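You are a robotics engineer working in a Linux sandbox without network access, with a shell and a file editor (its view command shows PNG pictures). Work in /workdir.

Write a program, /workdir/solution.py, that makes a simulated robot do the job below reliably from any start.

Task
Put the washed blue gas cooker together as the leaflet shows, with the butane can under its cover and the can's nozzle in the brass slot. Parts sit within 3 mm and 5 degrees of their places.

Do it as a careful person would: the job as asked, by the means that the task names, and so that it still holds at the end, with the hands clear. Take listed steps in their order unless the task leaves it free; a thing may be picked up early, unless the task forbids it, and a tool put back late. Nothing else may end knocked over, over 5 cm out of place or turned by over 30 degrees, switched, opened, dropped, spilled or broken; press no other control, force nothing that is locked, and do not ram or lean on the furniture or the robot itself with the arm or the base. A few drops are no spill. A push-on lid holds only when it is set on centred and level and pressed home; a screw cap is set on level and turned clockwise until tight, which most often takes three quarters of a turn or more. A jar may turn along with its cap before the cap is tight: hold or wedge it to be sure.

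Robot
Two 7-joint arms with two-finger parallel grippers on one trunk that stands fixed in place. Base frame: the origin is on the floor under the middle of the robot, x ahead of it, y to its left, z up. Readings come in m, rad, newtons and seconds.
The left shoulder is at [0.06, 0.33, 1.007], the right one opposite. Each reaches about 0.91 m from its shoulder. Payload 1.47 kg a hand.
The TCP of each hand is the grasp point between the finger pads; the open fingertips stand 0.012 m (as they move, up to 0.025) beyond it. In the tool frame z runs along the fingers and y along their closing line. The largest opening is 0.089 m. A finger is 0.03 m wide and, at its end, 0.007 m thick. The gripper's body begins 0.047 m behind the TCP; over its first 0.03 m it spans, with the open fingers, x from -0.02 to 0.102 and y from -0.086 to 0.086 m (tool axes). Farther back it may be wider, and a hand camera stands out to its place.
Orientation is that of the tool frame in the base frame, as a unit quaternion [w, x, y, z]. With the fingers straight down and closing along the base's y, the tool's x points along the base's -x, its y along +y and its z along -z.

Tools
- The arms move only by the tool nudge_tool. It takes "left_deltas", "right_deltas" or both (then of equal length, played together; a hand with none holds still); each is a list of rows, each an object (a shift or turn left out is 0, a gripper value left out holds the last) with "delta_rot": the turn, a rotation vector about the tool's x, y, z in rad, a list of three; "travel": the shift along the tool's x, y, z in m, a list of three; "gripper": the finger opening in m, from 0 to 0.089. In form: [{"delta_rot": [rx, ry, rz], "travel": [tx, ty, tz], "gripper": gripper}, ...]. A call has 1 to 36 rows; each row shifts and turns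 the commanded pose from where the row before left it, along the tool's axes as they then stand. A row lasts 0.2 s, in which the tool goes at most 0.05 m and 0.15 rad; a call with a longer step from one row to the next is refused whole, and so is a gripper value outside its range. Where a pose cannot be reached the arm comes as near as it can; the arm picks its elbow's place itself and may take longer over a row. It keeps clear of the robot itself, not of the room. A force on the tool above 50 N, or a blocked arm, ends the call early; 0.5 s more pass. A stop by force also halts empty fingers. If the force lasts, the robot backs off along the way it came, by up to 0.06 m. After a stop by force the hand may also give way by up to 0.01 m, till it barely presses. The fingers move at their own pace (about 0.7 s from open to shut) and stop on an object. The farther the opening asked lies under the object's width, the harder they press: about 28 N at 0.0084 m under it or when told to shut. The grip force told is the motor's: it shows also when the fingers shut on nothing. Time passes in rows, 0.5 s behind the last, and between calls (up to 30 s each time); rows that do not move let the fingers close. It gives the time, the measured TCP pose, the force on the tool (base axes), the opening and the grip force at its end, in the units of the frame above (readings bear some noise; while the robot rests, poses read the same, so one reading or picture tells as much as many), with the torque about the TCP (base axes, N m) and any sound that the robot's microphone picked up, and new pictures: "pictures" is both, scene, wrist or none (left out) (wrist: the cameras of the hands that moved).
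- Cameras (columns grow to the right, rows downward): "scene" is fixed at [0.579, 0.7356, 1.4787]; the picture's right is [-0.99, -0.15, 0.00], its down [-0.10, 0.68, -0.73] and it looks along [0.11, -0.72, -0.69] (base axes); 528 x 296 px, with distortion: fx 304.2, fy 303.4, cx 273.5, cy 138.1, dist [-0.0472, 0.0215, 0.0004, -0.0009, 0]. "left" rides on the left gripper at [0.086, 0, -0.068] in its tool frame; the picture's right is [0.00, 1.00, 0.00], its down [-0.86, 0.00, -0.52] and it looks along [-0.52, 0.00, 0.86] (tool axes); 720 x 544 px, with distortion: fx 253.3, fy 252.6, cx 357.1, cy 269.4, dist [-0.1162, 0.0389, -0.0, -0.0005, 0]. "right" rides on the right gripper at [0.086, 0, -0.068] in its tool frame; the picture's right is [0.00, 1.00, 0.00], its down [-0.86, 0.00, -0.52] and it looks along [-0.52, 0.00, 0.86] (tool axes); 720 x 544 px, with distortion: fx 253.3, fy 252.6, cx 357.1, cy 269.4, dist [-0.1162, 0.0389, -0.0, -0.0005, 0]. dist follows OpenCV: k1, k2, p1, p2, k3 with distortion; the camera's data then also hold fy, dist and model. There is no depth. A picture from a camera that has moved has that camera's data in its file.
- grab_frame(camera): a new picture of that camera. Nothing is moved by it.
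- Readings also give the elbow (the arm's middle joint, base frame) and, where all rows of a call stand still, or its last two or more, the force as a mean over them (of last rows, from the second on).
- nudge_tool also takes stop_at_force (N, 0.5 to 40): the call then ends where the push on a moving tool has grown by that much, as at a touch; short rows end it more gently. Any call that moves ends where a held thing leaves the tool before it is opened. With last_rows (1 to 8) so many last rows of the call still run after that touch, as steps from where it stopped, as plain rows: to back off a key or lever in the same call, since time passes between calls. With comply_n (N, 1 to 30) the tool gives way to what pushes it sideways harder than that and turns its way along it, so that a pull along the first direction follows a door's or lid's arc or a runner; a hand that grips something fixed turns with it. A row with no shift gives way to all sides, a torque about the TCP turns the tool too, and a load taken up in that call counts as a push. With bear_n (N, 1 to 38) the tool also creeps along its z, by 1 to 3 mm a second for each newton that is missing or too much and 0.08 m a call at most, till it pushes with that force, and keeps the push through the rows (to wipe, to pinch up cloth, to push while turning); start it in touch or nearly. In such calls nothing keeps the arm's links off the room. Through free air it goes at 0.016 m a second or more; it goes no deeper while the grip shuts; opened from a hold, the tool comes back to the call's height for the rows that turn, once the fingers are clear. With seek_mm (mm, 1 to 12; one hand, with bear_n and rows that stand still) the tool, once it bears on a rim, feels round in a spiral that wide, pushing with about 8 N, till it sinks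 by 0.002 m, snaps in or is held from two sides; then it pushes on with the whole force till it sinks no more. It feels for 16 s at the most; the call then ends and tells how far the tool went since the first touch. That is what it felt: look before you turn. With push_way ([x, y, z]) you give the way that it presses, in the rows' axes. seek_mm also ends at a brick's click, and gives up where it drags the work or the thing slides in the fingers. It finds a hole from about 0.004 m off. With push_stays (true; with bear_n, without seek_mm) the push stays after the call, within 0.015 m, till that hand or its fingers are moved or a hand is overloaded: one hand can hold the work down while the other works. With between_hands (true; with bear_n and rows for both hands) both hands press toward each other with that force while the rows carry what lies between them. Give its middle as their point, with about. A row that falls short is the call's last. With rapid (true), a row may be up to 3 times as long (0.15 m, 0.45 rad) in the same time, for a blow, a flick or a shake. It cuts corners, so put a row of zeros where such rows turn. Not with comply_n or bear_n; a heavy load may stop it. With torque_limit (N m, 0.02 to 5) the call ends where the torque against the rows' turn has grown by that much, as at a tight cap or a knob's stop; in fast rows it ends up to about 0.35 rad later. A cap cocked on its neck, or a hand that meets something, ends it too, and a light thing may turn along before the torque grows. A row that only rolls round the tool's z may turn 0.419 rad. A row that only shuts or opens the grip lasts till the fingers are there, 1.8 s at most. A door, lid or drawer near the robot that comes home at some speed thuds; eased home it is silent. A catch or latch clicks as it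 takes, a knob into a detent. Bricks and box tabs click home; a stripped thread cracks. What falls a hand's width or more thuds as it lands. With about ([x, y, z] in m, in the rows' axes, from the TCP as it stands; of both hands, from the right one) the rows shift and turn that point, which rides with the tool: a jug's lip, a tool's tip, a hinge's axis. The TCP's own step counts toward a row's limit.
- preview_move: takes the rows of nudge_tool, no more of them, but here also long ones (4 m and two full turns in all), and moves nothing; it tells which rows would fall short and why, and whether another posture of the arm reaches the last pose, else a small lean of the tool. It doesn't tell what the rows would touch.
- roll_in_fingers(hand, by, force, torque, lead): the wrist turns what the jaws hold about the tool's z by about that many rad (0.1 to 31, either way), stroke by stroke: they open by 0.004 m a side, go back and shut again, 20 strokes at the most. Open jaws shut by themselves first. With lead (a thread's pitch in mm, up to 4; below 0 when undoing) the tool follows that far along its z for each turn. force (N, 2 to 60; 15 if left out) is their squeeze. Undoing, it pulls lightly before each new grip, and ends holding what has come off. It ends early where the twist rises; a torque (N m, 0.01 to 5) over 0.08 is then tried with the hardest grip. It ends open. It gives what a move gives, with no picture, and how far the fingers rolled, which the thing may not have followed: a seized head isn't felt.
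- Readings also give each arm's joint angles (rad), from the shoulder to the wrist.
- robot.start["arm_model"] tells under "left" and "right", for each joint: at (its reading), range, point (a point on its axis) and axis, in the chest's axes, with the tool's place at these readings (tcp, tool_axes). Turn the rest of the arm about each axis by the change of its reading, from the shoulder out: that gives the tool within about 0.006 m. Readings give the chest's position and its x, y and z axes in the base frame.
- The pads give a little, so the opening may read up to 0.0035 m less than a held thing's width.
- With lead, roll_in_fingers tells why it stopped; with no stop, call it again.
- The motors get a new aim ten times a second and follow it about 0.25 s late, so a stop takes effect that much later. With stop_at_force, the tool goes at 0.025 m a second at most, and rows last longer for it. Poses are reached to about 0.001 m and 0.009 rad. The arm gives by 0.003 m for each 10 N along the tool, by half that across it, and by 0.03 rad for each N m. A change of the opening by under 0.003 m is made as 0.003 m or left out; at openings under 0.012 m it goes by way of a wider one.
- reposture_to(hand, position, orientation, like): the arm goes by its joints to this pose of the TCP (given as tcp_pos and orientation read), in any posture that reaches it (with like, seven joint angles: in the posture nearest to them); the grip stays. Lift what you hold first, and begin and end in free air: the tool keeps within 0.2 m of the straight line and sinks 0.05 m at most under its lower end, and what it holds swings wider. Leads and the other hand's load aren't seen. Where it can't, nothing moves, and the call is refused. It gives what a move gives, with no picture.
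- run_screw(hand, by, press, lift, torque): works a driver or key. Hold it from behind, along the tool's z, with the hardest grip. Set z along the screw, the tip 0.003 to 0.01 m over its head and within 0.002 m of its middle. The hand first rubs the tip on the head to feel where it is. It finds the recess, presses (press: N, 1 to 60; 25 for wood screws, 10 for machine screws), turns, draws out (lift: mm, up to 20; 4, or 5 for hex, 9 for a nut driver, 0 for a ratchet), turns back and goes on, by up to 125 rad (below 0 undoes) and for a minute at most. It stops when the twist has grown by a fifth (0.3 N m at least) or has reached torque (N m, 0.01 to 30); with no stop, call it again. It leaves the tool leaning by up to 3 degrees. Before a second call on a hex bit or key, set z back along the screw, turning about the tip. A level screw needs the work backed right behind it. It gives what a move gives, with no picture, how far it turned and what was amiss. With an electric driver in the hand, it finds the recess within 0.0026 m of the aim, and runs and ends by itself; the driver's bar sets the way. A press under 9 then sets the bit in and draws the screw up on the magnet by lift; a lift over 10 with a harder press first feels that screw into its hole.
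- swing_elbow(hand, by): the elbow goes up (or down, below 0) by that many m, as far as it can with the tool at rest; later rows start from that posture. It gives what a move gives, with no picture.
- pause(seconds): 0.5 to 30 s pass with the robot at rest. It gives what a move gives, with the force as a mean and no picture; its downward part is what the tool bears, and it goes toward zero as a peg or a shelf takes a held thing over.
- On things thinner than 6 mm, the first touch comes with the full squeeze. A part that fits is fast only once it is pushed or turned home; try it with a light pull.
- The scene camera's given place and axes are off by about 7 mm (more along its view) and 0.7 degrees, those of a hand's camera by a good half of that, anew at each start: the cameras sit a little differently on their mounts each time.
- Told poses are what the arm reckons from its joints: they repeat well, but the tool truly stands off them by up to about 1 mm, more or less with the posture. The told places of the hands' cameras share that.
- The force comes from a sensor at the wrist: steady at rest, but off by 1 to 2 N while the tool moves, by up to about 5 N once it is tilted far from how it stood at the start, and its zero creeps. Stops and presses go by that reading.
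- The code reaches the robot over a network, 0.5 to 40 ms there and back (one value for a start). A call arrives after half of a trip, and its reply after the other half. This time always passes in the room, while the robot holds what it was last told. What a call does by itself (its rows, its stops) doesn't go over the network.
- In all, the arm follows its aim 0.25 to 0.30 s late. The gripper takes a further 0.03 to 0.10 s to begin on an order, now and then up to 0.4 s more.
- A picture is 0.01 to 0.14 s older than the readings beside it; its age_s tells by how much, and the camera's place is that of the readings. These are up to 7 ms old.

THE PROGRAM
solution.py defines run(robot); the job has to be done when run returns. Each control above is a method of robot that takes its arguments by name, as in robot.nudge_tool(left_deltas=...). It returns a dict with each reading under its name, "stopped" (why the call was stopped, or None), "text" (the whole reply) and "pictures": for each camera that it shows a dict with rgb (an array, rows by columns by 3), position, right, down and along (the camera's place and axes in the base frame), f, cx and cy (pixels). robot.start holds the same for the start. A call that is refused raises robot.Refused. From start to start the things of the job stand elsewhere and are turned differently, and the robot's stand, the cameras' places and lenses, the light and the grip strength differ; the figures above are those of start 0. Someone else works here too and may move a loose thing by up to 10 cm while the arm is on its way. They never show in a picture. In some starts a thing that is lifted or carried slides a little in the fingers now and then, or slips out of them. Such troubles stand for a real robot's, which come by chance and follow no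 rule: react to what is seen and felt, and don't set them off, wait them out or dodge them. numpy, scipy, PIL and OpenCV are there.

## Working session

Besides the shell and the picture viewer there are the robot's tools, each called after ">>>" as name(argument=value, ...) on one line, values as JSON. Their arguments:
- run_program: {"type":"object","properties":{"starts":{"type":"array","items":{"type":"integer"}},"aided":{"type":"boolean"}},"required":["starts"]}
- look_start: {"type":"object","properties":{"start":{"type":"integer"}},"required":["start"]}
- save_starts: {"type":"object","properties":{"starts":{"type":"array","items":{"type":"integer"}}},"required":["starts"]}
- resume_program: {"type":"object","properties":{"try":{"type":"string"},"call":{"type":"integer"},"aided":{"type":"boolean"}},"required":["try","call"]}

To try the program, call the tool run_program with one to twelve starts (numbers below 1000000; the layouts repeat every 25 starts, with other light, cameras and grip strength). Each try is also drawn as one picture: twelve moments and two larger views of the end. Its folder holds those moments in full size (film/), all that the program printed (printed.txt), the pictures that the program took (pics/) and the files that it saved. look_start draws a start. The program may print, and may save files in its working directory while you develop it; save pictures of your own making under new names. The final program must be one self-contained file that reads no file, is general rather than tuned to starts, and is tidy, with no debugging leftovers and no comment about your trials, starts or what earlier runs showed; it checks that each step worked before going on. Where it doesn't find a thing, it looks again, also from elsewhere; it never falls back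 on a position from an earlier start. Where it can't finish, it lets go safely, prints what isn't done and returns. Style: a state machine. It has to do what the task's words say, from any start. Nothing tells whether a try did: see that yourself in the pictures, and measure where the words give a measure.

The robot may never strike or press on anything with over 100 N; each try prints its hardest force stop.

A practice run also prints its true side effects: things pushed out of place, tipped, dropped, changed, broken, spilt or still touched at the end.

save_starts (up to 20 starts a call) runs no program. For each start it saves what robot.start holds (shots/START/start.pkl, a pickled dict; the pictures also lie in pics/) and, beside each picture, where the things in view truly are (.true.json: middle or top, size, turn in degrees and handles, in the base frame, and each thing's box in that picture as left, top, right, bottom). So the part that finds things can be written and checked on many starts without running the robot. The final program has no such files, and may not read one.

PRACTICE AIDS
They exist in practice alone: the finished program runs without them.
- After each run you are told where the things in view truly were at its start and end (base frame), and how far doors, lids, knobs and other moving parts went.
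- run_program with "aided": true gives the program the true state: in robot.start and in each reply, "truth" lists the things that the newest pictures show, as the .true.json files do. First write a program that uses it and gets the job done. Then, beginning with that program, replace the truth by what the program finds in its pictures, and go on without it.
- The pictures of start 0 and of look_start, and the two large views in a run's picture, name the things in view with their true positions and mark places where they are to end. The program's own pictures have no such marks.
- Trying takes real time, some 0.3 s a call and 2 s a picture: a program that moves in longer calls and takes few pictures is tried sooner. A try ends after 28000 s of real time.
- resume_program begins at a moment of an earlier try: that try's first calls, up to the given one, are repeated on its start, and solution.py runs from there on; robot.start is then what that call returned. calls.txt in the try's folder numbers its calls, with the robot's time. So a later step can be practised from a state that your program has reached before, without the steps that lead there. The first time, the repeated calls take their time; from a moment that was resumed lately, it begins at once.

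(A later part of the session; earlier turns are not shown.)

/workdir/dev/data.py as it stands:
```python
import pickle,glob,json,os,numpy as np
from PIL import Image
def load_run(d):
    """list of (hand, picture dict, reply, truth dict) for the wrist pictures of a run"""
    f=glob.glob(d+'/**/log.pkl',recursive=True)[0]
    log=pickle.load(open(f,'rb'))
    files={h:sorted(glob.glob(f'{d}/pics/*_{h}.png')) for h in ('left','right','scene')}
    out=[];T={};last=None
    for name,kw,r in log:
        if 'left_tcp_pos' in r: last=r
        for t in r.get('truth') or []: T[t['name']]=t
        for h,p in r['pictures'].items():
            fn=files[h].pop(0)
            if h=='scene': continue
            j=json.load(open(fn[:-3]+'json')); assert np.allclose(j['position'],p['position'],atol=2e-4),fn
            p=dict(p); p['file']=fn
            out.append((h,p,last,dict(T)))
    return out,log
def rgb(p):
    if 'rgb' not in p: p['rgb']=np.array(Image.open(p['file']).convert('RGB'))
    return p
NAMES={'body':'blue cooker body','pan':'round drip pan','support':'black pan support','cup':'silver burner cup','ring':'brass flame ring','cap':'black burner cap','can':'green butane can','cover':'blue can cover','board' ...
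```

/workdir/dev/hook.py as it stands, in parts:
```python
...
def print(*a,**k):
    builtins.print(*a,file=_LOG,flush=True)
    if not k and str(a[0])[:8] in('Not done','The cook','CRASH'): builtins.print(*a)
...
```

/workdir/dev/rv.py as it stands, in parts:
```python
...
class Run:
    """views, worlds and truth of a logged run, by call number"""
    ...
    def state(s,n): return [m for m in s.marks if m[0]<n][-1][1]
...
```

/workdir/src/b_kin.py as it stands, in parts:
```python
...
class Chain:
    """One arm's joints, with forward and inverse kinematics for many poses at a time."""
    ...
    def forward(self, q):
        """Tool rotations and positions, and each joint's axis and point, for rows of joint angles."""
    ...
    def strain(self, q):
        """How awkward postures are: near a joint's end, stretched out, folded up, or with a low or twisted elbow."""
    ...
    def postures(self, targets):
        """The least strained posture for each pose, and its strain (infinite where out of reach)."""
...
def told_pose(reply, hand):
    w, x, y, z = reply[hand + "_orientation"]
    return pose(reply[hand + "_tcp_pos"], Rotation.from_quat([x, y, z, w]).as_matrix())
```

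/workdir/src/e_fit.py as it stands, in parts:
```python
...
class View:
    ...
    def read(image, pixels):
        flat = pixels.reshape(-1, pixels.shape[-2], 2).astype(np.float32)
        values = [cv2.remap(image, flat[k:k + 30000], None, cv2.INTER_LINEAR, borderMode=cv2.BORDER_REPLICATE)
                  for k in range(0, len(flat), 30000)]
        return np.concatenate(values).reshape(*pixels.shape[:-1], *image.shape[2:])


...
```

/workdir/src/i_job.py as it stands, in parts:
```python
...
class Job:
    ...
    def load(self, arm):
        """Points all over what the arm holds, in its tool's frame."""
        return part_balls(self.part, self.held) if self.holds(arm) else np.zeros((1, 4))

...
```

```bash
cd /workdir && cat > dev/jt.py <<'EOF'
exec(open('dev/rv.py').read())
np.set_printoptions(precision=2,suppress=True,linewidth=200)
R=Run(sys.argv[1]); h=sys.argv[4]
for i in range(int(sys.argv[2]),int(sys.argv[3])+1):
    nm,kw,r=R.log[i]
    if h+'_joint angles' in r:
        T=told_pose(r,h)
        print(i,nm[:6],len(kw.get(h+'_deltas',[])),np.array(r[h+'_joint angles']),'p',T[:3,3].round(3),'z',T[:3,2],'x',T[:3,0],'elb',np.array(r[h+'_elbow']),(r['stopped'] or '')[:100])
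    else: print(i,nm,len(kw.get(h+'_deltas',[])),[str(v)[:120] for k,v in r.items() if 'short' in k])
EOF
python dev/jt.py runs/026_start1107 178 244 left; python - <<'EOF'
import pickle
s=pickle.load(open('/workdir/shots/0/start.pkl','rb'));print(s['arm_model']['left']['range'])
EOF
```

```text
178 nudge_ 2 [-1.21 -1.53  1.87  1.69 -0.32  0.1   1.91] p [ 0.52 -0.22  0.81] z [ 0.95 -0.14 -0.26] x [ 0.26 -0.04  0.97] elb [0.   0.04 1.  ] 
179 nudge_ 1 [-1.21 -1.53  1.87  1.69 -0.32  0.1   1.91] p [ 0.52 -0.22  0.81] z [ 0.95 -0.14 -0.26] x [ 0.26 -0.04  0.97] elb [0.   0.04 1.  ] 
180 nudge_ 2 [-1.21 -1.53  1.87  1.69 -0.32  0.1   1.91] p [ 0.52 -0.22  0.81] z [ 0.95 -0.14 -0.26] x [ 0.26 -0.04  0.97] elb [0.   0.04 1.  ] 
181 nudge_ 9 [-1.19 -1.44  1.84  1.73 -0.34  0.1   1.84] p [ 0.52 -0.22  0.85] z [ 0.95 -0.14 -0.26] x [ 0.26 -0.04  0.97] elb [-0.    0.04  1.03] 
182 nudge_ 2 [-1.19 -1.44  1.85  1.73 -0.33  0.1   1.84] p [ 0.52 -0.22  0.85] z [ 0.95 -0.14 -0.26] x [ 0.26 -0.04  0.97] elb [-0.    0.04  1.03] 
183 preview_move 22 []
184 nudge_ 1 [-1.19 -1.4   1.84  1.74 -0.38  0.1   1.85] p [ 0.52 -0.22  0.87] z [ 0.95 -0.14 -0.26] x [ 0.26 -0.04  0.97] elb [-0.    0.04  1.04] 
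185 nudge_ 36 [-2.05 -1.41  1.4   0.81 -1.43 -1.24  0.9 ] p [ 0.6  -0.12  0.9 ] z [ 0.48 -0.27 -0.83] x [-0.74 -0.64 -0.21] elb [0.24 0.1  1.06] 
186 nudge_ 6 [-2.26 -1.38  1.4   0.41 -1.47 -1.27  1.05] p [ 0.6  -0.11  0.9 ] z [ 0.45 -0.26 -0.86] x [-0.78 -0.58 -0.24] elb [0.28 0.14 1.07] 
187 nudge_ 5 [-2.2  -1.36  1.45  0.53 -1.52 -1.27  0.98] p [ 0.59 -0.11  0.91] z [ 0.45 -0.26 -0.86] x [-0.78 -0.58 -0.24] elb [0.27 0.13 1.07] 
188 nudge_ 2 [-2.2  -1.36  1.45  0.53 -1.51 -1.27  0.98] p [ 0.59 -0.11  0.91] z [ 0.45 -0.26 -0.86] x [-0.78 -0.58 -0.24] elb [0.27 0.13 1.07] 
189 nudge_ 5 [-2.2  -1.34  1.45  0.52 -1.52 -1.28  0.98] p [ 0.59 -0.11  0.92] z [ 0.45 -0.26 -0.85] x [-0.78 -0.58 -0.24] elb [0.27 0.13 1.08] 
190 nudge_ 2 [-2.2  -1.34  1.45  0.52 -1.52 -1.28  0.98] p [ 0.59 -0.11  0.92] z [ 0.45 -0.26 -0.85] x [-0.78 -0.58 -0.24] elb [0.27 0.13 1.08] 
191 nudge_ 5 [-2.21 -1.33  1.45  0.5  -1.52 -1.29  1.  ] p [ 0.59 -0.11  0.93] z [ 0.46 -0.26 -0.85] x [-0.78 -0.58 -0.24] elb [0.27 0.13 1.08] 
192 nudge_ 3 [-2.2  -1.31  1.45  0.51 -1.54 -1.31  0.99] p [ 0.59 -0.11  0.94] z [ 0.46 -0.26 -0.85] x [-0.78 -0.58 -0.24] elb [0.27 0.13 1.09] 
193 nudge_ 2 [-2.2  -1.31  1.45  0.51 -1.54 -1.31  0.99] p [ 0.59 -0.11  0.94] z [ 0.46 -0.26 -0.85] x [-0.78 -0.58 -0.24] elb [0.27 0.13 1.09] 
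194 nudge_ 5 [-2.2  -1.31  1.45  0.51 -1.54 -1.31  0.99] p [ 0.59 -0.11  0.94] z [ 0.46 -0.26 -0.85] x [-0.78 -0.58 -0.24] elb [0.27 0.13 1.09] 
195 nudge_ 5 [-2.22 -1.28  1.44  0.47 -1.55 -1.34  1.01] p [ 0.59 -0.1   0.96] z [ 0.46 -0.26 -0.85] x [-0.78 -0.58 -0.24] elb [0.27 0.14 1.1 ] 
196 nudge_ 2 [-2.22 -1.28  1.44  0.47 -1.55 -1.34  1.01] p [ 0.59 -0.1   0.96] z [ 0.46 -0.26 -0.85] x [-0.78 -0.58 -0.24] elb [0.27 0.14 1.1 ] 
197 preview_move 35 ['row 1 (row 1: the arm is stretched; short by 0.054 m and 0.0 rad; another posture of the arm reaches the last pose)']
198 preview_move 35 ['row 1 (row 1: the arm is stretched; short by 0.069 m and 0.0 rad; another posture of the arm reaches the last pose)']
199 preview_move 35 ['row 1 (row 1: the arm is stretched; short by 0.084 m and 0.0 rad; another posture of the arm reaches the last pose)']
200 nudge_ 4 [-2.21 -1.27  1.44  0.48 -1.55 -1.34  1.  ] p [ 0.58 -0.1   0.96] z [ 0.46 -0.26 -0.85] x [-0.78 -0.58 -0.24] elb [0.27 0.14 1.1 ] 
201 nudge_ 5 [-2.21 -1.25  1.47  0.48 -1.59 -1.35  1.  ] p [ 0.58 -0.1   0.97] z [ 0.46 -0.26 -0.85] x [-0.78 -0.58 -0.24] elb [0.27 0.14 1.11] 
202 nudge_ 2 [-2.21 -1.25  1.47  0.48 -1.59 -1.35  1.  ] p [ 0.58 -0.1   0.97] z [ 0.46 -0.26 -0.85] x [-0.78 -0.58 -0.24] elb [0.27 0.14 1.1 ] 
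203 preview_move 35 ['row 1 (row 1: the arm is stretched; short by 0.038 m and 0.0 rad; another posture of the arm reaches the last pose)']
204 preview_move 35 ['row 1 (row 1: the arm is stretched; short by 0.049 m and 0.0 rad; another posture of the arm reaches the last pose)']
205 preview_move 35 ['row 1 (row 1: the arm is stretched; short by 0.069 m and 0.0 rad; another posture of the arm reaches the last pose)']
206 nudge_ 4 [-2.2  -1.24  1.47  0.5  -1.58 -1.35  0.99] p [ 0.58 -0.1   0.97] z [ 0.46 -0.26 -0.85] x [-0.78 -0.58 -0.24] elb [0.27 0.14 1.11] 
207 nudge_ 5 [-2.26 -1.24  1.47  0.38 -1.58 -1.36  1.06] p [ 0.58 -0.1   0.98] z [ 0.46 -0.26 -0.85] x [-0.78 -0.58 -0.24] elb [0.28 0.15 1.11] 
208 nudge_ 4 [-2.26 -1.22  1.43  0.39 -1.55 -1.4   1.05] p [ 0.58 -0.1   0.99] z [ 0.46 -0.26 -0.85] x [-0.78 -0.58 -0.24] elb [0.27 0.15 1.12] 
209 nudge_ 2 [-2.25 -1.22  1.43  0.41 -1.55 -1.4   1.04] p [ 0.58 -0.1   0.99] z [ 0.46 -0.26 -0.85] x [-0.78 -0.58 -0.24] elb [0.27 0.15 1.11] 
210 preview_move 36 ['row 1 (row 1: the arm is stretched; short by 0.019 m and 0.0 rad; another posture of the arm reaches the last pose)']
211 preview_move 36 ['row 1 (row 1: the arm is stretched; short by 0.034 m and 0.0 rad; another posture of the arm reaches the last pose)']
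212 preview_move 36 ['row 1 (row 1: the arm is stretched; short by 0.049 m and 0.0 rad; another posture of the arm reaches the last pose)']
213 nudge_ 3 [-2.25 -1.22  1.43  0.41 -1.55 -1.4   1.04] p [ 0.58 -0.1   0.99] z [ 0.46 -0.26 -0.85] x [-0.78 -0.58 -0.24] elb [0.27 0.15 1.12] 
214 nudge_ 5 [-2.2  -1.21  1.42  0.5  -1.56 -1.4   0.99] p [ 0.58 -0.1   1.  ] z [ 0.46 -0.26 -0.85] x [-0.78 -0.58 -0.24] elb [0.26 0.14 1.12] 
215 nudge_ 3 [-2.25 -1.19  1.42  0.41 -1.55 -1.41  1.04] p [ 0.57 -0.09  1.01] z [ 0.46 -0.26 -0.85] x [-0.78 -0.58 -0.24] elb [0.27 0.15 1.12] 
216 nudge_ 2 [-2.25 -1.19  1.42  0.41 -1.55 -1.41  1.04] p [ 0.57 -0.09  1.01] z [ 0.46 -0.26 -0.85] x [-0.78 -0.58 -0.24] elb [0.27 0.15 1.12] 
217 preview_move 36 []
218 nudge_ 1 [-2.17 -1.2   1.4   0.56 -1.55 -1.42  0.96] p [ 0.57 -0.09  1.01] z [ 0.46 -0.26 -0.85] x [-0.78 -0.58 -0.24] elb [0.26 0.14 1.12] 
219 nudge_ 36 [-1.43 -0.95  2.37  1.68  1.32 -0.64 -0.1 ] p [ 0.53 -0.19  1.01] z [ 0.95 -0.28 -0.11] x [0.18 0.23 0.96] elb [0.06 0.07 1.15] 
220 nudge_ 6 [-1.56 -0.89  2.55  1.39  1.79 -0.64 -1.01] p [ 0.52 -0.21  1.01] z [ 0.93 -0.25 -0.26] x [ 0.26 -0.07  0.96] elb [0.09 0.07 1.16] 
221 nudge_ 5 [-1.47 -1.17  2.43  1.47  1.65 -0.55 -0.54] p [ 0.52 -0.21  0.89] z [ 0.93 -0.25 -0.26] x [ 0.25 -0.07  0.96] elb [0.07 0.04 1.08] 
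222 nudge_ 2 [-1.47 -1.17  2.43  1.47  1.65 -0.55 -0.55] p [ 0.52 -0.21  0.89] z [ 0.93 -0.25 -0.26] x [ 0.25 -0.07  0.96] elb [0.07 0.04 1.09] 
223 nudge_ 15 [-1.5  -1.34  2.46  1.4   1.62 -0.58 -0.41] p [ 0.52 -0.21  0.82] z [ 0.93 -0.25 -0.26] x [ 0.25 -0.06  0.96] elb [0.07 0.03 1.03] 
224 nudge_ 13 [-1.51 -1.36  2.46  1.37  1.63 -0.59 -0.41] p [ 0.52 -0.21  0.81] z [ 0.93 -0.25 -0.26] x [ 0.25 -0.07  0.97] elb [0.07 0.03 1.03] stopped in row 10 (left hand): the force on the tool changed by as much as was asked; the commanded 
225 nudge_ 1 [-1.51 -1.36  2.46  1.37  1.63 -0.59 -0.41] p [ 0.52 -0.21  0.81] z [ 0.93 -0.25 -0.26] x [ 0.25 -0.07  0.97] elb [0.07 0.03 1.03] 
226 nudge_ 2 [-1.51 -1.36  2.46  1.37  1.63 -0.59 -0.41] p [ 0.52 -0.21  0.81] z [ 0.93 -0.25 -0.26] x [ 0.25 -0.07  0.97] elb [0.07 0.03 1.03] 
227 nudge_ 16 [-1.47 -1.17  2.43  1.46  1.67 -0.56 -0.56] p [ 0.52 -0.21  0.89] z [ 0.93 -0.25 -0.26] x [ 0.25 -0.07  0.96] elb [0.07 0.04 1.08] 
228 nudge_ 1 [-1.47 -1.17  2.43  1.46  1.67 -0.56 -0.56] p [ 0.52 -0.21  0.89] z [ 0.93 -0.25 -0.26] x [ 0.25 -0.07  0.97] elb [0.07 0.04 1.08] 
229 nudge_ 2 [-1.47 -1.17  2.43  1.46  1.67 -0.56 -0.56] p [ 0.52 -0.21  0.89] z [ 0.93 -0.25 -0.26] x [ 0.25 -0.07  0.97] elb [0.07 0.04 1.08] 
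230 nudge_ 2 [-1.47 -1.17  2.43  1.46  1.67 -0.56 -0.56] p [ 0.52 -0.21  0.89] z [ 0.93 -0.25 -0.26] x [ 0.25 -0.07  0.97] elb [0.07 0.04 1.08] 
231 nudge_ 1 [-1.47 -1.17  2.43  1.46  1.67 -0.56 -0.56] p [ 0.52 -0.21  0.89] z [ 0.93 -0.25 -0.26] x [ 0.25 -0.07  0.97] elb [0.07 0.04 1.08] 
232 nudge_ 2 [-1.47 -1.17  2.43  1.46  1.67 -0.56 -0.56] p [ 0.52 -0.21  0.89] z [ 0.93 -0.25 -0.26] x [ 0.25 -0.07  0.97] elb [0.07 0.04 1.08] 
233 nudge_ 8 [-1.37 -1.08  2.44  1.62  1.62 -0.6  -0.5 ] p [ 0.48 -0.2   0.91] z [ 0.93 -0.25 -0.26] x [ 0.25 -0.07  0.97] elb [0.04 0.05 1.11] 
234 nudge_ 1 [-1.37 -1.09  2.44  1.62  1.62 -0.6  -0.5 ] p [ 0.48 -0.2   0.9 ] z [ 0.93 -0.25 -0.26] x [ 0.25 -0.07  0.97] elb [0.04 0.05 1.11] 
235 nudge_ 2 [-1.37 -1.09  2.44  1.62  1.62 -0.6  -0.5 ] p [ 0.48 -0.2   0.9 ] z [ 0.93 -0.25 -0.26] x [ 0.25 -0.06  0.97] elb [0.04 0.05 1.11] 
236 nudge_ 2 [-1.37 -1.09  2.44  1.62  1.62 -0.6  -0.5 ] p [ 0.48 -0.2   0.9 ] z [ 0.93 -0.25 -0.26] x [ 0.25 -0.06  0.97] elb [0.04 0.05 1.11] 
237 preview_move 32 ['row 30, 31, 32 (row 30: the arm is stretched; short by 0.003 m and 0.192 rad; another posture of the arm reaches the las']
238 preview_move 32 ['row 30, 31, 32 (row 30: the arm is stretched; short by 0.003 m and 0.192 rad; another posture of the arm reaches the las']
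239 preview_move 32 ['row 29, 30, 31, 32 (row 29: the arm is stretched; short by 0.002 m and 0.087 rad; another posture of the arm reaches the']
240 nudge_ 2 [-1.38 -0.93  2.43  1.59  1.72 -0.61 -0.74] p [ 0.48 -0.2   0.97] z [ 0.93 -0.25 -0.26] x [ 0.26 -0.07  0.96] elb [0.04 0.07 1.15] 
241 repost 0 [ 1.19  0.52  0.01  1.61 -1.24  1.06 -1.19] p [ 0.45 -0.21  0.97] z [ 0.86  0.05 -0.5 ] x [-0.5  -0.03 -0.87] elb [0.13 0.15 1.24] 
242 nudge_ 3 [ 1.2   0.72 -0.01  1.61 -1.35  1.   -0.96] p [ 0.45 -0.22  0.85] z [ 0.86  0.06 -0.5 ] x [-0.5  -0.03 -0.87] elb [0.14 0.11 1.19] 
243 nudge_ 2 [ 1.2   0.72 -0.01  1.61 -1.35  1.   -0.96] p [ 0.45 -0.22  0.85] z [ 0.86  0.06 -0.5 ] x [-0.5  -0.03 -0.87] elb [0.14 0.11 1.19] 
244 nudge_ 1 [ 1.2   0.72 -0.01  1.61 -1.35  1.   -0.95] p [ 0.45 -0.22  0.85] z [ 0.86  0.06 -0.5 ] x [-0.5  -0.04 -0.87] elb [0.14 0.11 1.19] 
[[-3.05433, 3.05433], [-2.02458, 2.05949], [-3.05433, 3.05433], [-0.05236, 3.15905], [-3.05433, 3.05433], [-1.65806, 3.10669], [-3.05433, 3.05433]]
```

```bash
cd /workdir && python dev/jt.py runs/026_start1107 130 174 left | awk '{k=$4 $5 $6 $7; if(k!=p)print; p=k}' | cut -c1-170 | tail -22; echo; python dev/jt.py runs/026_start1042 178 204 left | awk '{k=$4 $5 $6 $7; if(k!=p)print; p=k}'| cut -c1-170
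```

```text
130 nudge_ 2 [ 0.15  0.64  0.46  1.46 -0.29  1.1  -1.7 ] p [0.61 0.03 0.88] z [ 0.01 -0.01 -1.  ] x [-0.71 -0.7   0.  ] elb [0.27 0.28 1.21] 
131 nudge_ 14 [ 0.15  0.65  0.46  1.47 -0.3   1.08 -1.7 ] p [0.61 0.03 0.87] z [ 0.01 -0.01 -1.  ] x [-0.71 -0.7   0.  ] elb [0.27 0.27 1.21] stopped in row 10 (left hand
134 nudge_ 10 [ 0.15  0.6   0.47  1.41 -0.28  1.19 -1.71] p [0.61 0.04 0.92] z [ 0.01 -0.01 -1.  ] x [-0.71 -0.7   0.  ] elb [0.26 0.28 1.22] 
135 nudge_ 1 [ 0.15  0.61  0.47  1.4  -0.27  1.19 -1.72] p [0.61 0.04 0.92] z [ 0.   -0.01 -1.  ] x [-0.71 -0.7   0.01] elb [0.26 0.28 1.22] 
138 preview_move 24 []
139 nudge_ 22 [-0.4  -0.58 -0.05  2.18 -0.03  1.54 -0.94] p [0.33 0.47 1.1 ] z [-0.  0. -1.] x [ 0.88 -0.48 -0.  ] elb [-0.05  0.29  1.28] 
140 preview_move 0 []
141 nudge_ 0 [-0.4  -0.58 -0.05  2.18 -0.03  1.54 -0.94] p [0.33 0.47 1.1 ] z [-0. -0. -1.] x [ 0.88 -0.48 -0.  ] elb [-0.05  0.29  1.28] 
152 preview_move 0 []
153 nudge_ 0 [-0.4  -0.58 -0.05  2.18 -0.03  1.54 -0.94] p [0.33 0.47 1.1 ] z [-0. -0. -1.] x [ 0.88 -0.48 -0.  ] elb [-0.05  0.29  1.28] 
168 preview_move 0 []
169 nudge_ 0 [-0.4  -0.58 -0.05  2.18 -0.03  1.54 -0.94] p [0.33 0.47 1.1 ] z [-0. -0. -1.] x [ 0.88 -0.48 -0.  ] elb [-0.05  0.29  1.28] 
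171 preview_move 19 []
172 nudge_ 35 [-0.98 -1.47  1.85  1.91 -0.35  0.09  1.94] p [ 0.45 -0.21  0.83] z [ 0.95 -0.17 -0.26] x [ 0.26 -0.04  0.97] elb [-0.06  0.06  1.02] 

178 nudge_ 0 [-0.73 -0.58  0.17  2.18  0.1   1.55 -1.09] p [0.33 0.47 1.1 ] z [-0. -0. -1.] x [ 0.88 -0.48 -0.  ] elb [-0.02  0.24  1.28] 
182 preview_move 0 []
183 nudge_ 0 [-0.73 -0.58  0.17  2.18  0.1   1.55 -1.09] p [0.33 0.47 1.1 ] z [-0. -0. -1.] x [ 0.88 -0.48 -0.  ] elb [-0.02  0.24  1.28] 
184 preview_move 19 []
185 nudge_ 36 [-1.36 -1.65  1.83  1.52  0.4   0.02  1.25] p [ 0.58 -0.24  0.83] z [ 0.94 -0.2  -0.26] x [ 0.26 -0.05  0.96] elb [0.05 0.03 0.97] 
186 nudge_ 1 [-1.37 -1.67  1.82  1.51  0.4   0.02  1.26] p [ 0.58 -0.24  0.83] z [ 0.94 -0.2  -0.26] x [ 0.25 -0.05  0.97] elb [0.05 0.04 0.97] 
188 nudge_ 1 [-1.37 -1.67  1.81  1.51  0.4   0.04  1.27] p [ 0.58 -0.24  0.83] z [ 0.95 -0.2  -0.25] x [ 0.25 -0.05  0.97] elb [0.05 0.04 0.96] 
190 nudge_ 10 [-1.54 -1.75  1.73  1.23  0.39  0.2   1.34] p [ 0.62 -0.25  0.82] z [ 0.96 -0.14 -0.25] x [ 0.25 -0.04  0.97] elb [0.1  0.04 0.95] 
191 nudge_ 9 [-1.65 -1.77  1.7   1.09  0.38  0.24  1.37] p [ 0.64 -0.26  0.81] z [ 0.96 -0.14 -0.25] x [ 0.25 -0.04  0.97] elb [0.13 0.05 0.94] 
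195 nudge_ 9 [-1.62 -1.68  1.73  1.15  0.38  0.22  1.28] p [ 0.65 -0.25  0.85] z [ 0.96 -0.14 -0.26] x [ 0.25 -0.04  0.97] elb [0.13 0.04 0.97] 
197 preview_move 25 ['row 21, 22, 23, 24, 25 (row 21: joint 3 at its end (1 is at the shoulder); short by 0.005 m and 0.07 rad; another postur']
199 preview_move 25 ['row 21, 22, 23 (row 21: joint 3 at its end (1 is at the shoulder); short by 0.007 m and 0.105 rad; another posture of th']
200 nudge_ 8 [-1.6  -1.32  1.77  1.17  0.33  0.31  0.98] p [ 0.65 -0.26  1.04] z [ 0.96 -0.14 -0.26] x [ 0.26 -0.04  0.97] elb [0.12 0.05 1.07] 
201 nudge_ 5 [-1.61 -1.28  1.77  1.15  0.32  0.34  0.95] p [ 0.65 -0.26  1.06] z [ 0.96 -0.14 -0.26] x [ 0.25 -0.04  0.97] elb [0.12 0.05 1.08] 
202 nudge_ 2 [-1.61 -1.29  1.77  1.15  0.32  0.34  0.95] p [ 0.65 -0.26  1.06] z [ 0.96 -0.14 -0.26] x [ 0.25 -0.04  0.97] elb [0.12 0.05 1.08] 
203 preview_move 25 []
204 nudge_ 23 [-1.57 -1.14  1.67  1.66  1.44  1.2   1.44] p [ 0.6  -0.05  0.9 ] z [ 0.26 -0.26 -0.93] x [ 0.05  0.97 -0.25] elb [0.11 0.06 1.12] 
```

```bash
cd /workdir && cat dev/lib.py | head -40; cat > dev/po.py <<'EOF'
exec(open('dev/rv.py').read())
np.set_printoptions(precision=2,suppress=True,linewidth=200)
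tot=0
for d in sys.argv[1:]:
    R=Run(d); ch={h:Chain(R.log[0][2],h) for h in('left','right')}
    last=None
    for n,(h,p,r,t) in sorted(R.pics.items()):
        st=R.state(n) if n>0 else ''
        if st in('LIFT','GRASP','ALIGN','INSPECT'): continue
        q=np.array(r[h+'_joint angles']); T=told_pose(r,h); qc,s=ch[h].postures([T])
        e=np.linalg.norm(ch[h].forward(qc)[3][0,3]-ch[h].forward(q[None])[3][0,3]); tot+=1
        sr=ch[h].strain(q[None])[0]
        if e>0.16 or sr>s[0]+1.5: print(d[5:],n,st,r['state']['part'],h,f'de{e:.2f} strain{sr:.1f}/{s[0]:.1f}',q,qc[0])
print(tot)
EOF
python dev/po.py runs/01[3-6]_* runs/02[46]_* | cut -c1-200
```

```text
import sys,time,os; sys.path.insert(0,'dev')
os.environ.setdefault('OMP_NUM_THREADS','1'); os.environ.setdefault('OPENBLAS_NUM_THREADS','1')
from data import *
for f in sorted(glob.glob('src/*.py')): exec(compile(open(f).read(),f,'exec'))
np.set_printoptions(precision=3,suppress=True,linewidth=170)
exec(open('dev/env.py').read().split("linewidth=170)\n")[1])
KEY={'body':BODY,'pan':PAN,'cup':CUP,'ring':RING,'cap':CAP,'support':SUPPORT,'can':CAN,'cover':COVER,'board':BOARD}
def truth_world(s):
    T={}
    for f in glob.glob(f'shots/{s}/pics/*.true.json'):
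        for t in json.load(open(f))['things']: T[t['name']]=t
    W=World()
    for k,th in KEY.items():
        t=T.get(NAMES[k])
        if t is None or k=='board': continue
        W.poses[th]=tpose(k,t)
        if k in('cup','ring','cap') and t['tilt']>5:
            R=rot(Y*-t['tilt']*DEG); W.poses[th]=pose(np.array(t['centre'])-R@Z*t['size'][2]/2,R)
    b=T.get(NAMES['board']); xy=b['centre'][:2] if b else {1:(.71,.09),6:(.66,.04),9:(.66,-.06),17:(.71,-.01)}.get(s,W.poses[BODY][:2,3])
    W.poses[BOARD]=pose([*xy,0.752]); W.stance=W.poses[BODY]
    return W
def start_of(s): return pickle.load(open(f'shots/{s}/start.pkl','rb'))
013_start26 169 APPROACH black cap left de0.17 strain0.1/0.0 [ 0.61  0.89 -1.1   1.71  0.56  1.01  1.1 ] [-0.25  0.53 -0.    1.73 -0.37  0.95  1.68]
013_start26 183 RECOVER black cap left de0.16 strain0.1/0.0 [ 0.59  0.89 -1.11  1.69  0.56  1.05  1.13] [-0.26  0.52 -0.    1.7  -0.36  0.99  1.7 ]
013_start32 230 SEARCH pan support right de0.29 strain0.8/0.0 [-1.45  1.19  1.42  2.04 -0.77  0.72 -0.83] [-0.24  0.33  0.01  2.02  0.97  0.84 -1.98]
013_start32 266 APPROACH butane can left de0.11 strain3.7/0.0 [-1.39 -0.94  2.36  1.58 -0.72  0.67  1.92] [ 1.22  0.78 -0.02  1.52 -1.31  1.02  2.14]
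013_start32 279 CARRY butane can left de0.05 strain4.7/0.0 [-2.01 -0.77  2.67  1.33 -0.28  0.92 -2.25] [ 0.82  0.72 -0.01  1.3  -0.65  1.01 -2.07]
013_start32 295 APPROACH can cover right de0.21 strain1.7/0.0 [-1.63  0.75  1.71  2.16 -0.8   1.23  0.41] [-0.15 -0.02 -0.    2.22  0.01  0.95 -0.19]
013_start33 164 APPROACH butane can right de0.38 strain1.5/0.0 [-1.72  1.71  1.31  2.19 -0.52  0.76 -1.47] [-0.46  0.55  0.    2.11  1.31  1.41 -2.66]
013_start33 221 REVIEW can cover right de0.17 strain0.7/0.0 [-1.16  0.65  1.4   2.22 -0.18  0.36 -0.84] [ 0.16  0.14  0.    2.15  1.02  0.63 -1.67]
014_start42 200 APPROACH butane can right de0.38 strain1.2/0.0 [-1.61  1.62  1.22  2.32 -0.56  0.13 -1.32] [-0.36  0.49  0.01  2.21  1.78  1.19 -2.7 ]
015_start37 181 CARRY butane can left de0.16 strain0.9/0.0 [-0.08  0.85  1.21  1.63 -1.11  1.17  2.89] [ 0.79  0.45 -0.    1.71 -0.24  0.78  2.45]
015_start39 178 CARRY butane can right de0.18 strain0.4/0.0 [-0.49  0.95  1.29  1.59 -1.16  1.18 -2.14] [ 0.39  0.48 -0.    1.67 -0.14  0.76 -2.66]
015_start44 244 APPROACH butane can right de0.18 strain0.3/0.0 [-0.99  0.86  1.04  2.19  1.46  0.55 -2.75] [-0.07  0.5   0.01  2.2   1.82  1.16 -2.7 ]
015_start45 278 APPROACH butane can left de0.11 strain3.2/0.0 [-1.31 -1.22  2.18  1.23 -0.2   0.96 -1.42] [ 1.31  0.98 -0.02  1.17 -1.11  1.27 -1.07]
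015_start45 292 CARRY butane can left de0.13 strain2.9/0.0 [-1.69 -1.01  2.1   1.34  0.34  0.9   0.56] [ 0.82  0.72 -0.01  1.31 -0.67  0.99  1.08]
015_start45 329 CARRY butane can left de0.17 strain1.9/0.0 [-1.73 -1.19  1.77  1.24  1.07  1.23  0.23] [ 0.71  0.7  -0.    1.29 -0.24  0.93  0.81]
015_start45 382 REVIEW can cover left de0.10 strain3.0/0.0 [-1.98 -0.77  2.13  1.22  0.63  1.48 -0.47] [ 0.55  0.55 -0.    1.25 -0.    1.35 -0.15]
015_start45 385 REVIEW can cover left de0.02 strain3.2/0.0 [-1.83 -0.09  2.18  2.27  1.18  0.52 -1.64] [ 0.38  0.05  0.    2.28  1.09  0.46 -1.59]
016_start46 160 APPROACH black cap right de0.11 strain2.9/0.0 [-1.66 -1.1   2.1   1.1   0.91  1.37  2.06] [0.95 0.84 0.   1.16 0.   1.15 2.44]
016_start46 172 CARRY black cap right de0.13 strain2.7/0.0 [-1.77 -0.75  2.02  1.56  0.68  1.28  1.47] [ 0.56  0.44 -0.    1.6  -0.01  1.11  1.89]
016_start46 187 APPROACH pan support right de0.09 strain3.2/0.0 [-2.3  -0.47  2.18  1.91  0.45  1.   -1.09] [-0.    0.29 -0.    1.92 -0.01  0.94 -0.78]
016_start46 200 CARRY pan support right de0.07 strain3.3/0.0 [-1.79 -0.38  2.21  1.82  0.34  1.1  -0.47] [ 0.54  0.25 -0.    1.83 -0.    1.06 -0.24]
016_start55 94 SEARCH drip pan left de0.20 strain0.4/0.0 [ 1.57  1.08 -1.29  1.63  0.45  0.87  1.1 ] [ 0.68  0.55 -0.01  1.59 -0.82  1.02  1.84]
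016_start55 100 SEARCH drip pan left de0.23 strain0.7/0.0 [ 1.62  1.07 -1.38  1.84  0.42  0.95  1.26] [ 0.58  0.41 -0.    1.81 -0.79  1.12  2.05]
016_start55 106 SEARCH drip pan left de0.17 strain0.7/0.0 [ 1.99  0.59 -1.3   2.34  0.33  0.13  0.58] [ 0.66  0.15 -0.01  2.24 -1.21  0.43  1.7 ]
016_start55 120 SEARCH drip pan right de0.15 strain1.7/0.0 [ 1.58  0.51 -1.57  2.57  0.19  0.06  0.66] [-0.1  -0.03  0.    2.44 -1.28  0.39  1.74]
016_start55 125 SEARCH drip pan left de0.01 strain2.7/0.0 [ 2.13  0.05 -2.04  2.05  0.05  1.12 -1.33] [ 0.11 -0.02 -0.    2.05  0.    1.12 -1.29]
016_start55 128 SEARCH drip pan left de0.09 strain3.3/0.0 [ 2.84 -0.45 -2.06  1.69 -0.42  1.25  0.18] [ 0.59  0.25 -0.    1.71 -0.01  1.18 -0.1 ]
016_start55 133 SEARCH drip pan right de0.03 strain2.2/0.0 [ 2.02  0.11 -1.87  2.05  0.12  1.13 -0.25] [ 0.19 -0.03 -0.    2.05 -0.    1.12 -0.16]
016_start55 136 SEARCH drip pan right de0.01 strain2.6/0.0 [ 1.67 -0.04 -1.99  2.   -0.04  1.12  0.04] [-0.34  0.02  0.    2.    0.    1.12  0.01]
016_start55 148 SEARCH drip pan left de0.22 strain0.8/0.0 [ 1.64  1.15 -1.43  1.59  0.57  0.99  1.01] [ 0.72  0.5  -0.01  1.57 -0.79  1.09  1.8 ]
016_start55 154 SEARCH drip pan left de0.26 strain0.9/0.0 [ 1.64  1.21 -1.47  1.83  0.6   1.02  1.15] [ 0.58  0.41 -0.    1.81 -0.79  1.12  2.05]
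016_start55 160 SEARCH drip pan left de0.19 strain0.6/0.0 [ 2.02  0.69 -1.31  2.3   0.64  0.19  0.35] [ 0.66  0.15 -0.01  2.23 -1.2   0.43  1.69]
016_start55 175 SEARCH drip pan right de0.28 strain1.1/0.0 [ 1.58  0.99 -1.53  2.44  1.3   0.42 -0.14] [-0.1  -0.03  0.    2.44 -1.27  0.39  1.73]
016_start55 180 SEARCH drip pan left de0.01 strain2.6/0.0 [ 2.09  0.06 -2.    2.05  0.06  1.12 -1.33] [ 0.11 -0.02  0.    2.05 -0.    1.12 -1.28]
016_start55 183 SEARCH drip pan left de0.09 strain3.3/0.0 [ 2.84 -0.46 -2.06  1.68 -0.43  1.26  0.18] [ 0.59  0.26 -0.    1.7   0.    1.19 -0.11]
016_start55 188 SEARCH drip pan right de0.24 strain2.0/0.0 [ 1.58  0.92 -1.82  1.99  0.88  1.5  -0.81] [ 0.19 -0.03  0.    2.06 -0.    1.11 -0.15]
016_start55 191 SEARCH drip pan right de0.23 strain1.9/0.0 [ 0.98  0.91 -1.77  1.92  0.89  1.51 -0.64] [-0.33  0.03  0.    1.99  0.    1.13  0.01]
024_start46 171 APPROACH pan support right de0.21 strain1.1/0.0 [-0.72  1.21  1.51  1.44 -1.21  1.56 -0.08] [ 0.12  0.56  0.    1.52  0.    1.07 -0.66]
024_start46 236 APPROACH can cover right de0.42 strain3.5/0.0 [-1.41  1.71  2.06  2.13 -1.42  2.06 -0.72] [-0.21 -0.06 -0.    2.26 -0.    0.94 -1.66]
024_start46 250 CARRY can cover right de0.24 strain1.7/0.0 [-0.78  1.03  1.72  1.74 -1.04  1.59  1.03] [ 0.35  0.18 -0.    1.82 -0.01  1.12  0.38]
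024_start47 255 REVIEW can cover left de0.13 strain2.2/0.0 [-1.45 -0.57  1.88  1.84  0.79  0.87 -0.58] [ 0.62  0.22  0.    1.89  0.04  0.68 -0.11]
024_start47 258 REVIEW can cover left de0.10 strain3.6/0.0 [-2.47 -0.85  2.33  1.49  1.49  1.63 -2.21] [ 0.12  0.68  0.01  1.52  1.03  1.26 -2.12]
024_start53 167 HAND_OVER black cap left de0.19 strain0.2/0.0 [-0.92  1.34  1.11  1.54  0.26  1.59 -2.01] [-0.19  0.91  0.01  1.46  1.01  2.04 -2.5 ]
024_start53 171 HAND_OVER black cap right de0.20 strain2.4/0.0 [-1.24 -0.57  1.94  2.33  2.69  0.96 -1.09] [ 0.56  0.59  0.07  2.33 -0.46 -1.1   1.38]
024_start53 184 HAND_OVER black cap right de0.21 strain3.1/0.0 [-1.4  -0.79  2.09  2.08  2.75  0.94 -0.97] [ 0.61  0.76  0.09  2.06 -0.43 -1.    1.39]
024_start53 189 CARRY black cap right de0.17 strain1.4/0.0 [-1.89 -1.22  1.62  1.17  1.23  1.67  0.35] [0.58 0.67 0.   1.24 0.   1.24 0.85]
024_start53 203 APPROACH pan support right de0.16 strain1.7/0.0 [-2.32 -1.23  1.72  1.15  1.2   1.58  2.06] [ 0.17  0.74  0.    1.23 -0.    1.18  2.54]
024_start53 218 CARRY pan support right de0.13 strain1.8/0.0 [-2.05 -1.15  1.73  1.04  1.12  1.65 -2.28] [ 0.49  0.72 -0.    1.11 -0.    1.32 -1.85]
024_start53 235 APPROACH butane can left de0.16 strain2.8/0.0 [-1.54 -0.85  2.08  2.    2.1   1.28  0.99] [0.71 0.51 0.03 1.95 1.74 0.73 0.8 ]
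024_start53 248 CARRY butane can left de0.12 strain3.1/0.0 [-1.7  -0.97  2.17  1.33  0.26  0.91  0.61] [ 0.84  0.73 -0.01  1.3  -0.66  1.01  1.08]
024_start53 264 APPROACH can cover right de0.25 strain1.1/0.0 [-2.1  -1.04  1.53  1.84  1.05  1.47 -0.78] [-0.12  0.22  0.    1.93  0.    0.99 -0.11]
024_start53 281 RECOVER can cover right de0.27 strain0.6/0.0 [-1.66 -0.99  1.34  2.18  1.3   1.22 -0.94] [ 0.02 -0.06 -0.    2.29  0.17  0.55 -0.24]
024_start53 284 SEARCH can cover right de0.24 strain1.1/0.0 [-1.94 -1.    1.53  1.83  1.    1.46 -0.96] [ 0.04  0.21 -0.    1.9  -0.    1.03 -0.31]
024_start53 287 SEARCH can cover right de0.18 strain0.9/0.0 [-1.85 -0.64  1.44  2.5   1.59  1.18 -2.1 ] [-0.26 -0.05 -0.    2.52  1.23  0.59 -2.  ]
024_start53 291 SEARCH can cover right de0.39 strain1.7/0.0 [-1.35 -1.67  1.46  2.07  1.11  1.22  0.83] [ 0.54  0.26 -0.    2.1  -0.86  1.    2.15]
024_start53 294 APPROACH can cover right de0.25 strain1.0/0.0 [-2.14 -1.2   1.49  1.62  1.2   1.62 -0.66] [0.02 0.36 0.   1.72 0.   1.06 0.  ]
024_start53 307 CARRY can cover right de0.23 strain0.9/0.0 [-1.83 -1.16  1.44  1.47  1.18  1.71 -0.21] [ 0.39  0.36 -0.    1.56 -0.01  1.19  0.41]
026_start1023 171 APPROACH butane can left de0.07 strain3.9/0.0 [-1.68 -0.98  2.42  1.72 -0.43 -0.54  0.92] [ 1.1   0.85 -0.08  1.75  0.16 -0.5  -0.04]
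026_start1023 186 CARRY butane can left de0.04 strain4.7/0.0 [-2.03 -0.93  2.69  1.07 -0.05  0.84 -2.22] [ 0.86  0.89 -0.01  1.06 -0.49  0.9  -2.03]
026_start1042 187 APPROACH butane can left de0.23 strain3.4/0.0 [-1.37 -1.67  1.82  1.51  0.4   0.02  1.26] [ 1.05  0.94 -0.09  1.41 -1.95  0.79  2.43]
026_start1042 202 RECOVER butane can left de0.15 strain1.9/0.0 [-1.61 -1.29  1.77  1.15  0.32  0.34  0.95] [ 0.93  0.82 -0.02  1.05 -1.49  0.74  1.73]
026_start1042 205 CARRY butane can left de0.23 strain1.6/0.0 [-1.57 -1.14  1.67  1.66  1.44  1.2   1.44] [0.6  0.45 0.   1.76 0.12 0.56 2.06]
026_start1042 263 REVIEW can cover left de0.11 strain3.1/0.0 [-1.87 -0.61  2.15  1.61  0.75  0.93 -0.62] [ 0.5   0.39  0.    1.65  0.1   0.77 -0.25]
026_start1042 266 REVIEW can cover left de0.27 strain1.8/0.0 [-1.19 -1.4   1.72  1.74  0.64  0.69  1.02] [ 0.98  0.58 -0.01  1.68 -1.19  1.01  2.07]
026_start1092 62 APPROACH silver cup right de0.17 strain2.4/0.0 [-1.61 -1.11  1.93  1.41  1.22  1.12 -0.71] [ 0.79  0.69  0.    1.49  0.05  0.71 -0.17]
026_start1092 75 CARRY silver cup right de0.12 strain2.3/0.0 [-2.21 -1.15  1.9   1.04  1.21  1.35 -0.84] [ 0.38  0.8   0.    1.11  0.1   1.   -0.46]
026_start1092 141 SEARCH black cap left de0.25 strain1.0/0.0 [ 1.63  0.96 -1.35  2.51 -0.38 -0.04  1.7 ] [ 0.32  0.23 -0.    2.37 -1.69  0.78  2.47]
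026_start1092 173 APPROACH pan support right de0.18 strain1.9/0.0 [-2.26 -1.33  1.76  1.21  0.99  1.03  0.6 ] [ 0.2   0.81 -0.01  1.24 -0.57  0.87  1.32]
026_start1092 187 CARRY pan support right de0.13 strain2.3/0.0 [-2.18 -1.13  1.91  1.1   1.45  1.15 -0.94] [ 0.38  0.78  0.01  1.18  0.3   0.7  -0.59]
026_start1092 203 APPROACH butane can right de0.17 strain3.0/0.0 [-2.6  -0.87  2.13  2.19  2.09  1.78 -2.51] [-0.38  0.53  0.01  2.16  1.7   1.21 -2.67]
026_start1092 221 RECOVER butane can right de0.15 strain2.3/0.0 [-2.33 -0.77  1.92  1.75  1.48  1.71 -2.16] [-0.08  0.39  0.    1.78  0.95  1.19 -2.  ]
026_start1092 224 SEARCH butane can right de0.22 strain1.3/0.0 [-1.87 -1.08  1.58  1.62  1.08  1.55 -0.69] [ 0.28  0.35  0.    1.7   0.01  1.09 -0.08]
026_start1092 227 SEARCH butane can right de0.23 strain1.0/0.0 [-1.51 -0.85  1.47  2.5   1.81  1.12 -1.83] [ 0.16 -0.   -0.    2.49  1.46  0.34 -1.89]
026_start1092 231 SEARCH butane can right de0.36 strain2.3/0.0 [-1.05 -1.57  1.72  2.11  0.84  0.78  1.07] [ 0.85  0.43 -0.01  2.07 -1.18  1.07  2.39]
026_start1103 129 SEARCH black cap right de0.10 strain3.7/0.0 [-1.65 -0.72  2.36  1.53  0.58  0.77 -0.13] [ 0.9   0.57 -0.    1.55 -0.11  0.68  0.27]
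026_start1103 132 SEARCH black cap right de0.24 strain3.3/0.0 [-1.03 -1.1   2.12  2.02  0.83 -0.06  0.46] [ 1.13  0.53 -0.04  1.93 -1.75  0.59  2.29]
026_start1103 267 APPROACH can cover right de0.17 strain0.8/0.0 [-1.26  0.73  1.42  1.87 -0.77  1.24  0.41] [-0.12  0.21  0.    1.92  0.    1.   -0.11]
026_start1107 173 APPROACH butane can left de0.27 strain2.8/0.0 [-0.98 -1.47  1.85  1.91 -0.35  0.08  1.94] [ 1.23  0.72 -0.04  1.8  -1.87  1.02  2.54]
026_start1107 188 RECOVER butane can left de0.19 strain4.8/0.0 [-2.2  -1.36  1.45  0.53 -1.51 -1.27  0.98] [ 0.71  0.51 -0.02  1.74 -0.24  0.36 -1.66]
026_start1107 190 RECOVER butane can left de0.19 strain4.9/0.0 [-2.2  -1.34  1.45  0.52 -1.52 -1.28  0.98] [ 0.71  0.49 -0.01  1.75 -0.24  0.38 -1.66]
026_start1107 193 RECOVER butane can left de0.20 strain5.1/0.0 [-2.2  -1.31  1.45  0.51 -1.54 -1.31  0.99] [ 0.71  0.44 -0.01  1.75 -0.24  0.41 -1.67]
026_start1107 196 RECOVER butane can left de0.20 strain5.8/0.0 [-2.22 -1.28  1.44  0.47 -1.55 -1.34  1.01] [ 0.71  0.4  -0.01  1.76 -0.22  0.45 -1.69]
026_start1107 202 RECOVER butane can left de0.20 strain5.7/0.0 [-2.21 -1.25  1.47  0.48 -1.59 -1.35  1.  ] [ 0.71  0.37 -0.01  1.76 -0.21  0.47 -1.7 ]
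026_start1107 209 RECOVER butane can left de0.20 strain6.9/0.0 [-2.25 -1.22  1.43  0.41 -1.55 -1.4   1.04] [ 0.71  0.32 -0.    1.77 -0.2   0.51 -1.71]
026_start1107 216 RECOVER butane can left de0.21 strain7.0/0.0 [-2.25 -1.19  1.42  0.41 -1.55 -1.41  1.04] [ 0.71  0.29 -0.    1.78 -0.19  0.53 -1.72]
026_start1107 222 CARRY butane can left de0.19 strain3.9/0.0 [-1.47 -1.17  2.43  1.47  1.65 -0.55 -0.55] [ 1.07  0.62 -0.04  1.77 -2.02  0.83  2.47]
026_start1107 236 RECOVER butane can left de0.20 strain3.9/0.0 [-1.37 -1.09  2.44  1.62  1.62 -0.6  -0.5 ] [ 1.12  0.53 -0.03  1.9  -1.98  0.89  2.48]
026_start48 190 APPROACH butane can left de0.07 strain4.2/0.0 [-1.8  -0.95  2.51  1.7  -0.5  -0.6   0.85] [ 0.97  0.84  0.01  1.77 -0.02 -0.52  0.  ]
026_start48 205 CARRY butane can left de0.04 strain4.8/0.1 [-2.04 -0.95  2.68  1.02  0.01  0.9  -2.27] [ 0.86  0.91 -0.01  1.01 -0.44  0.94 -2.08]
1116
```

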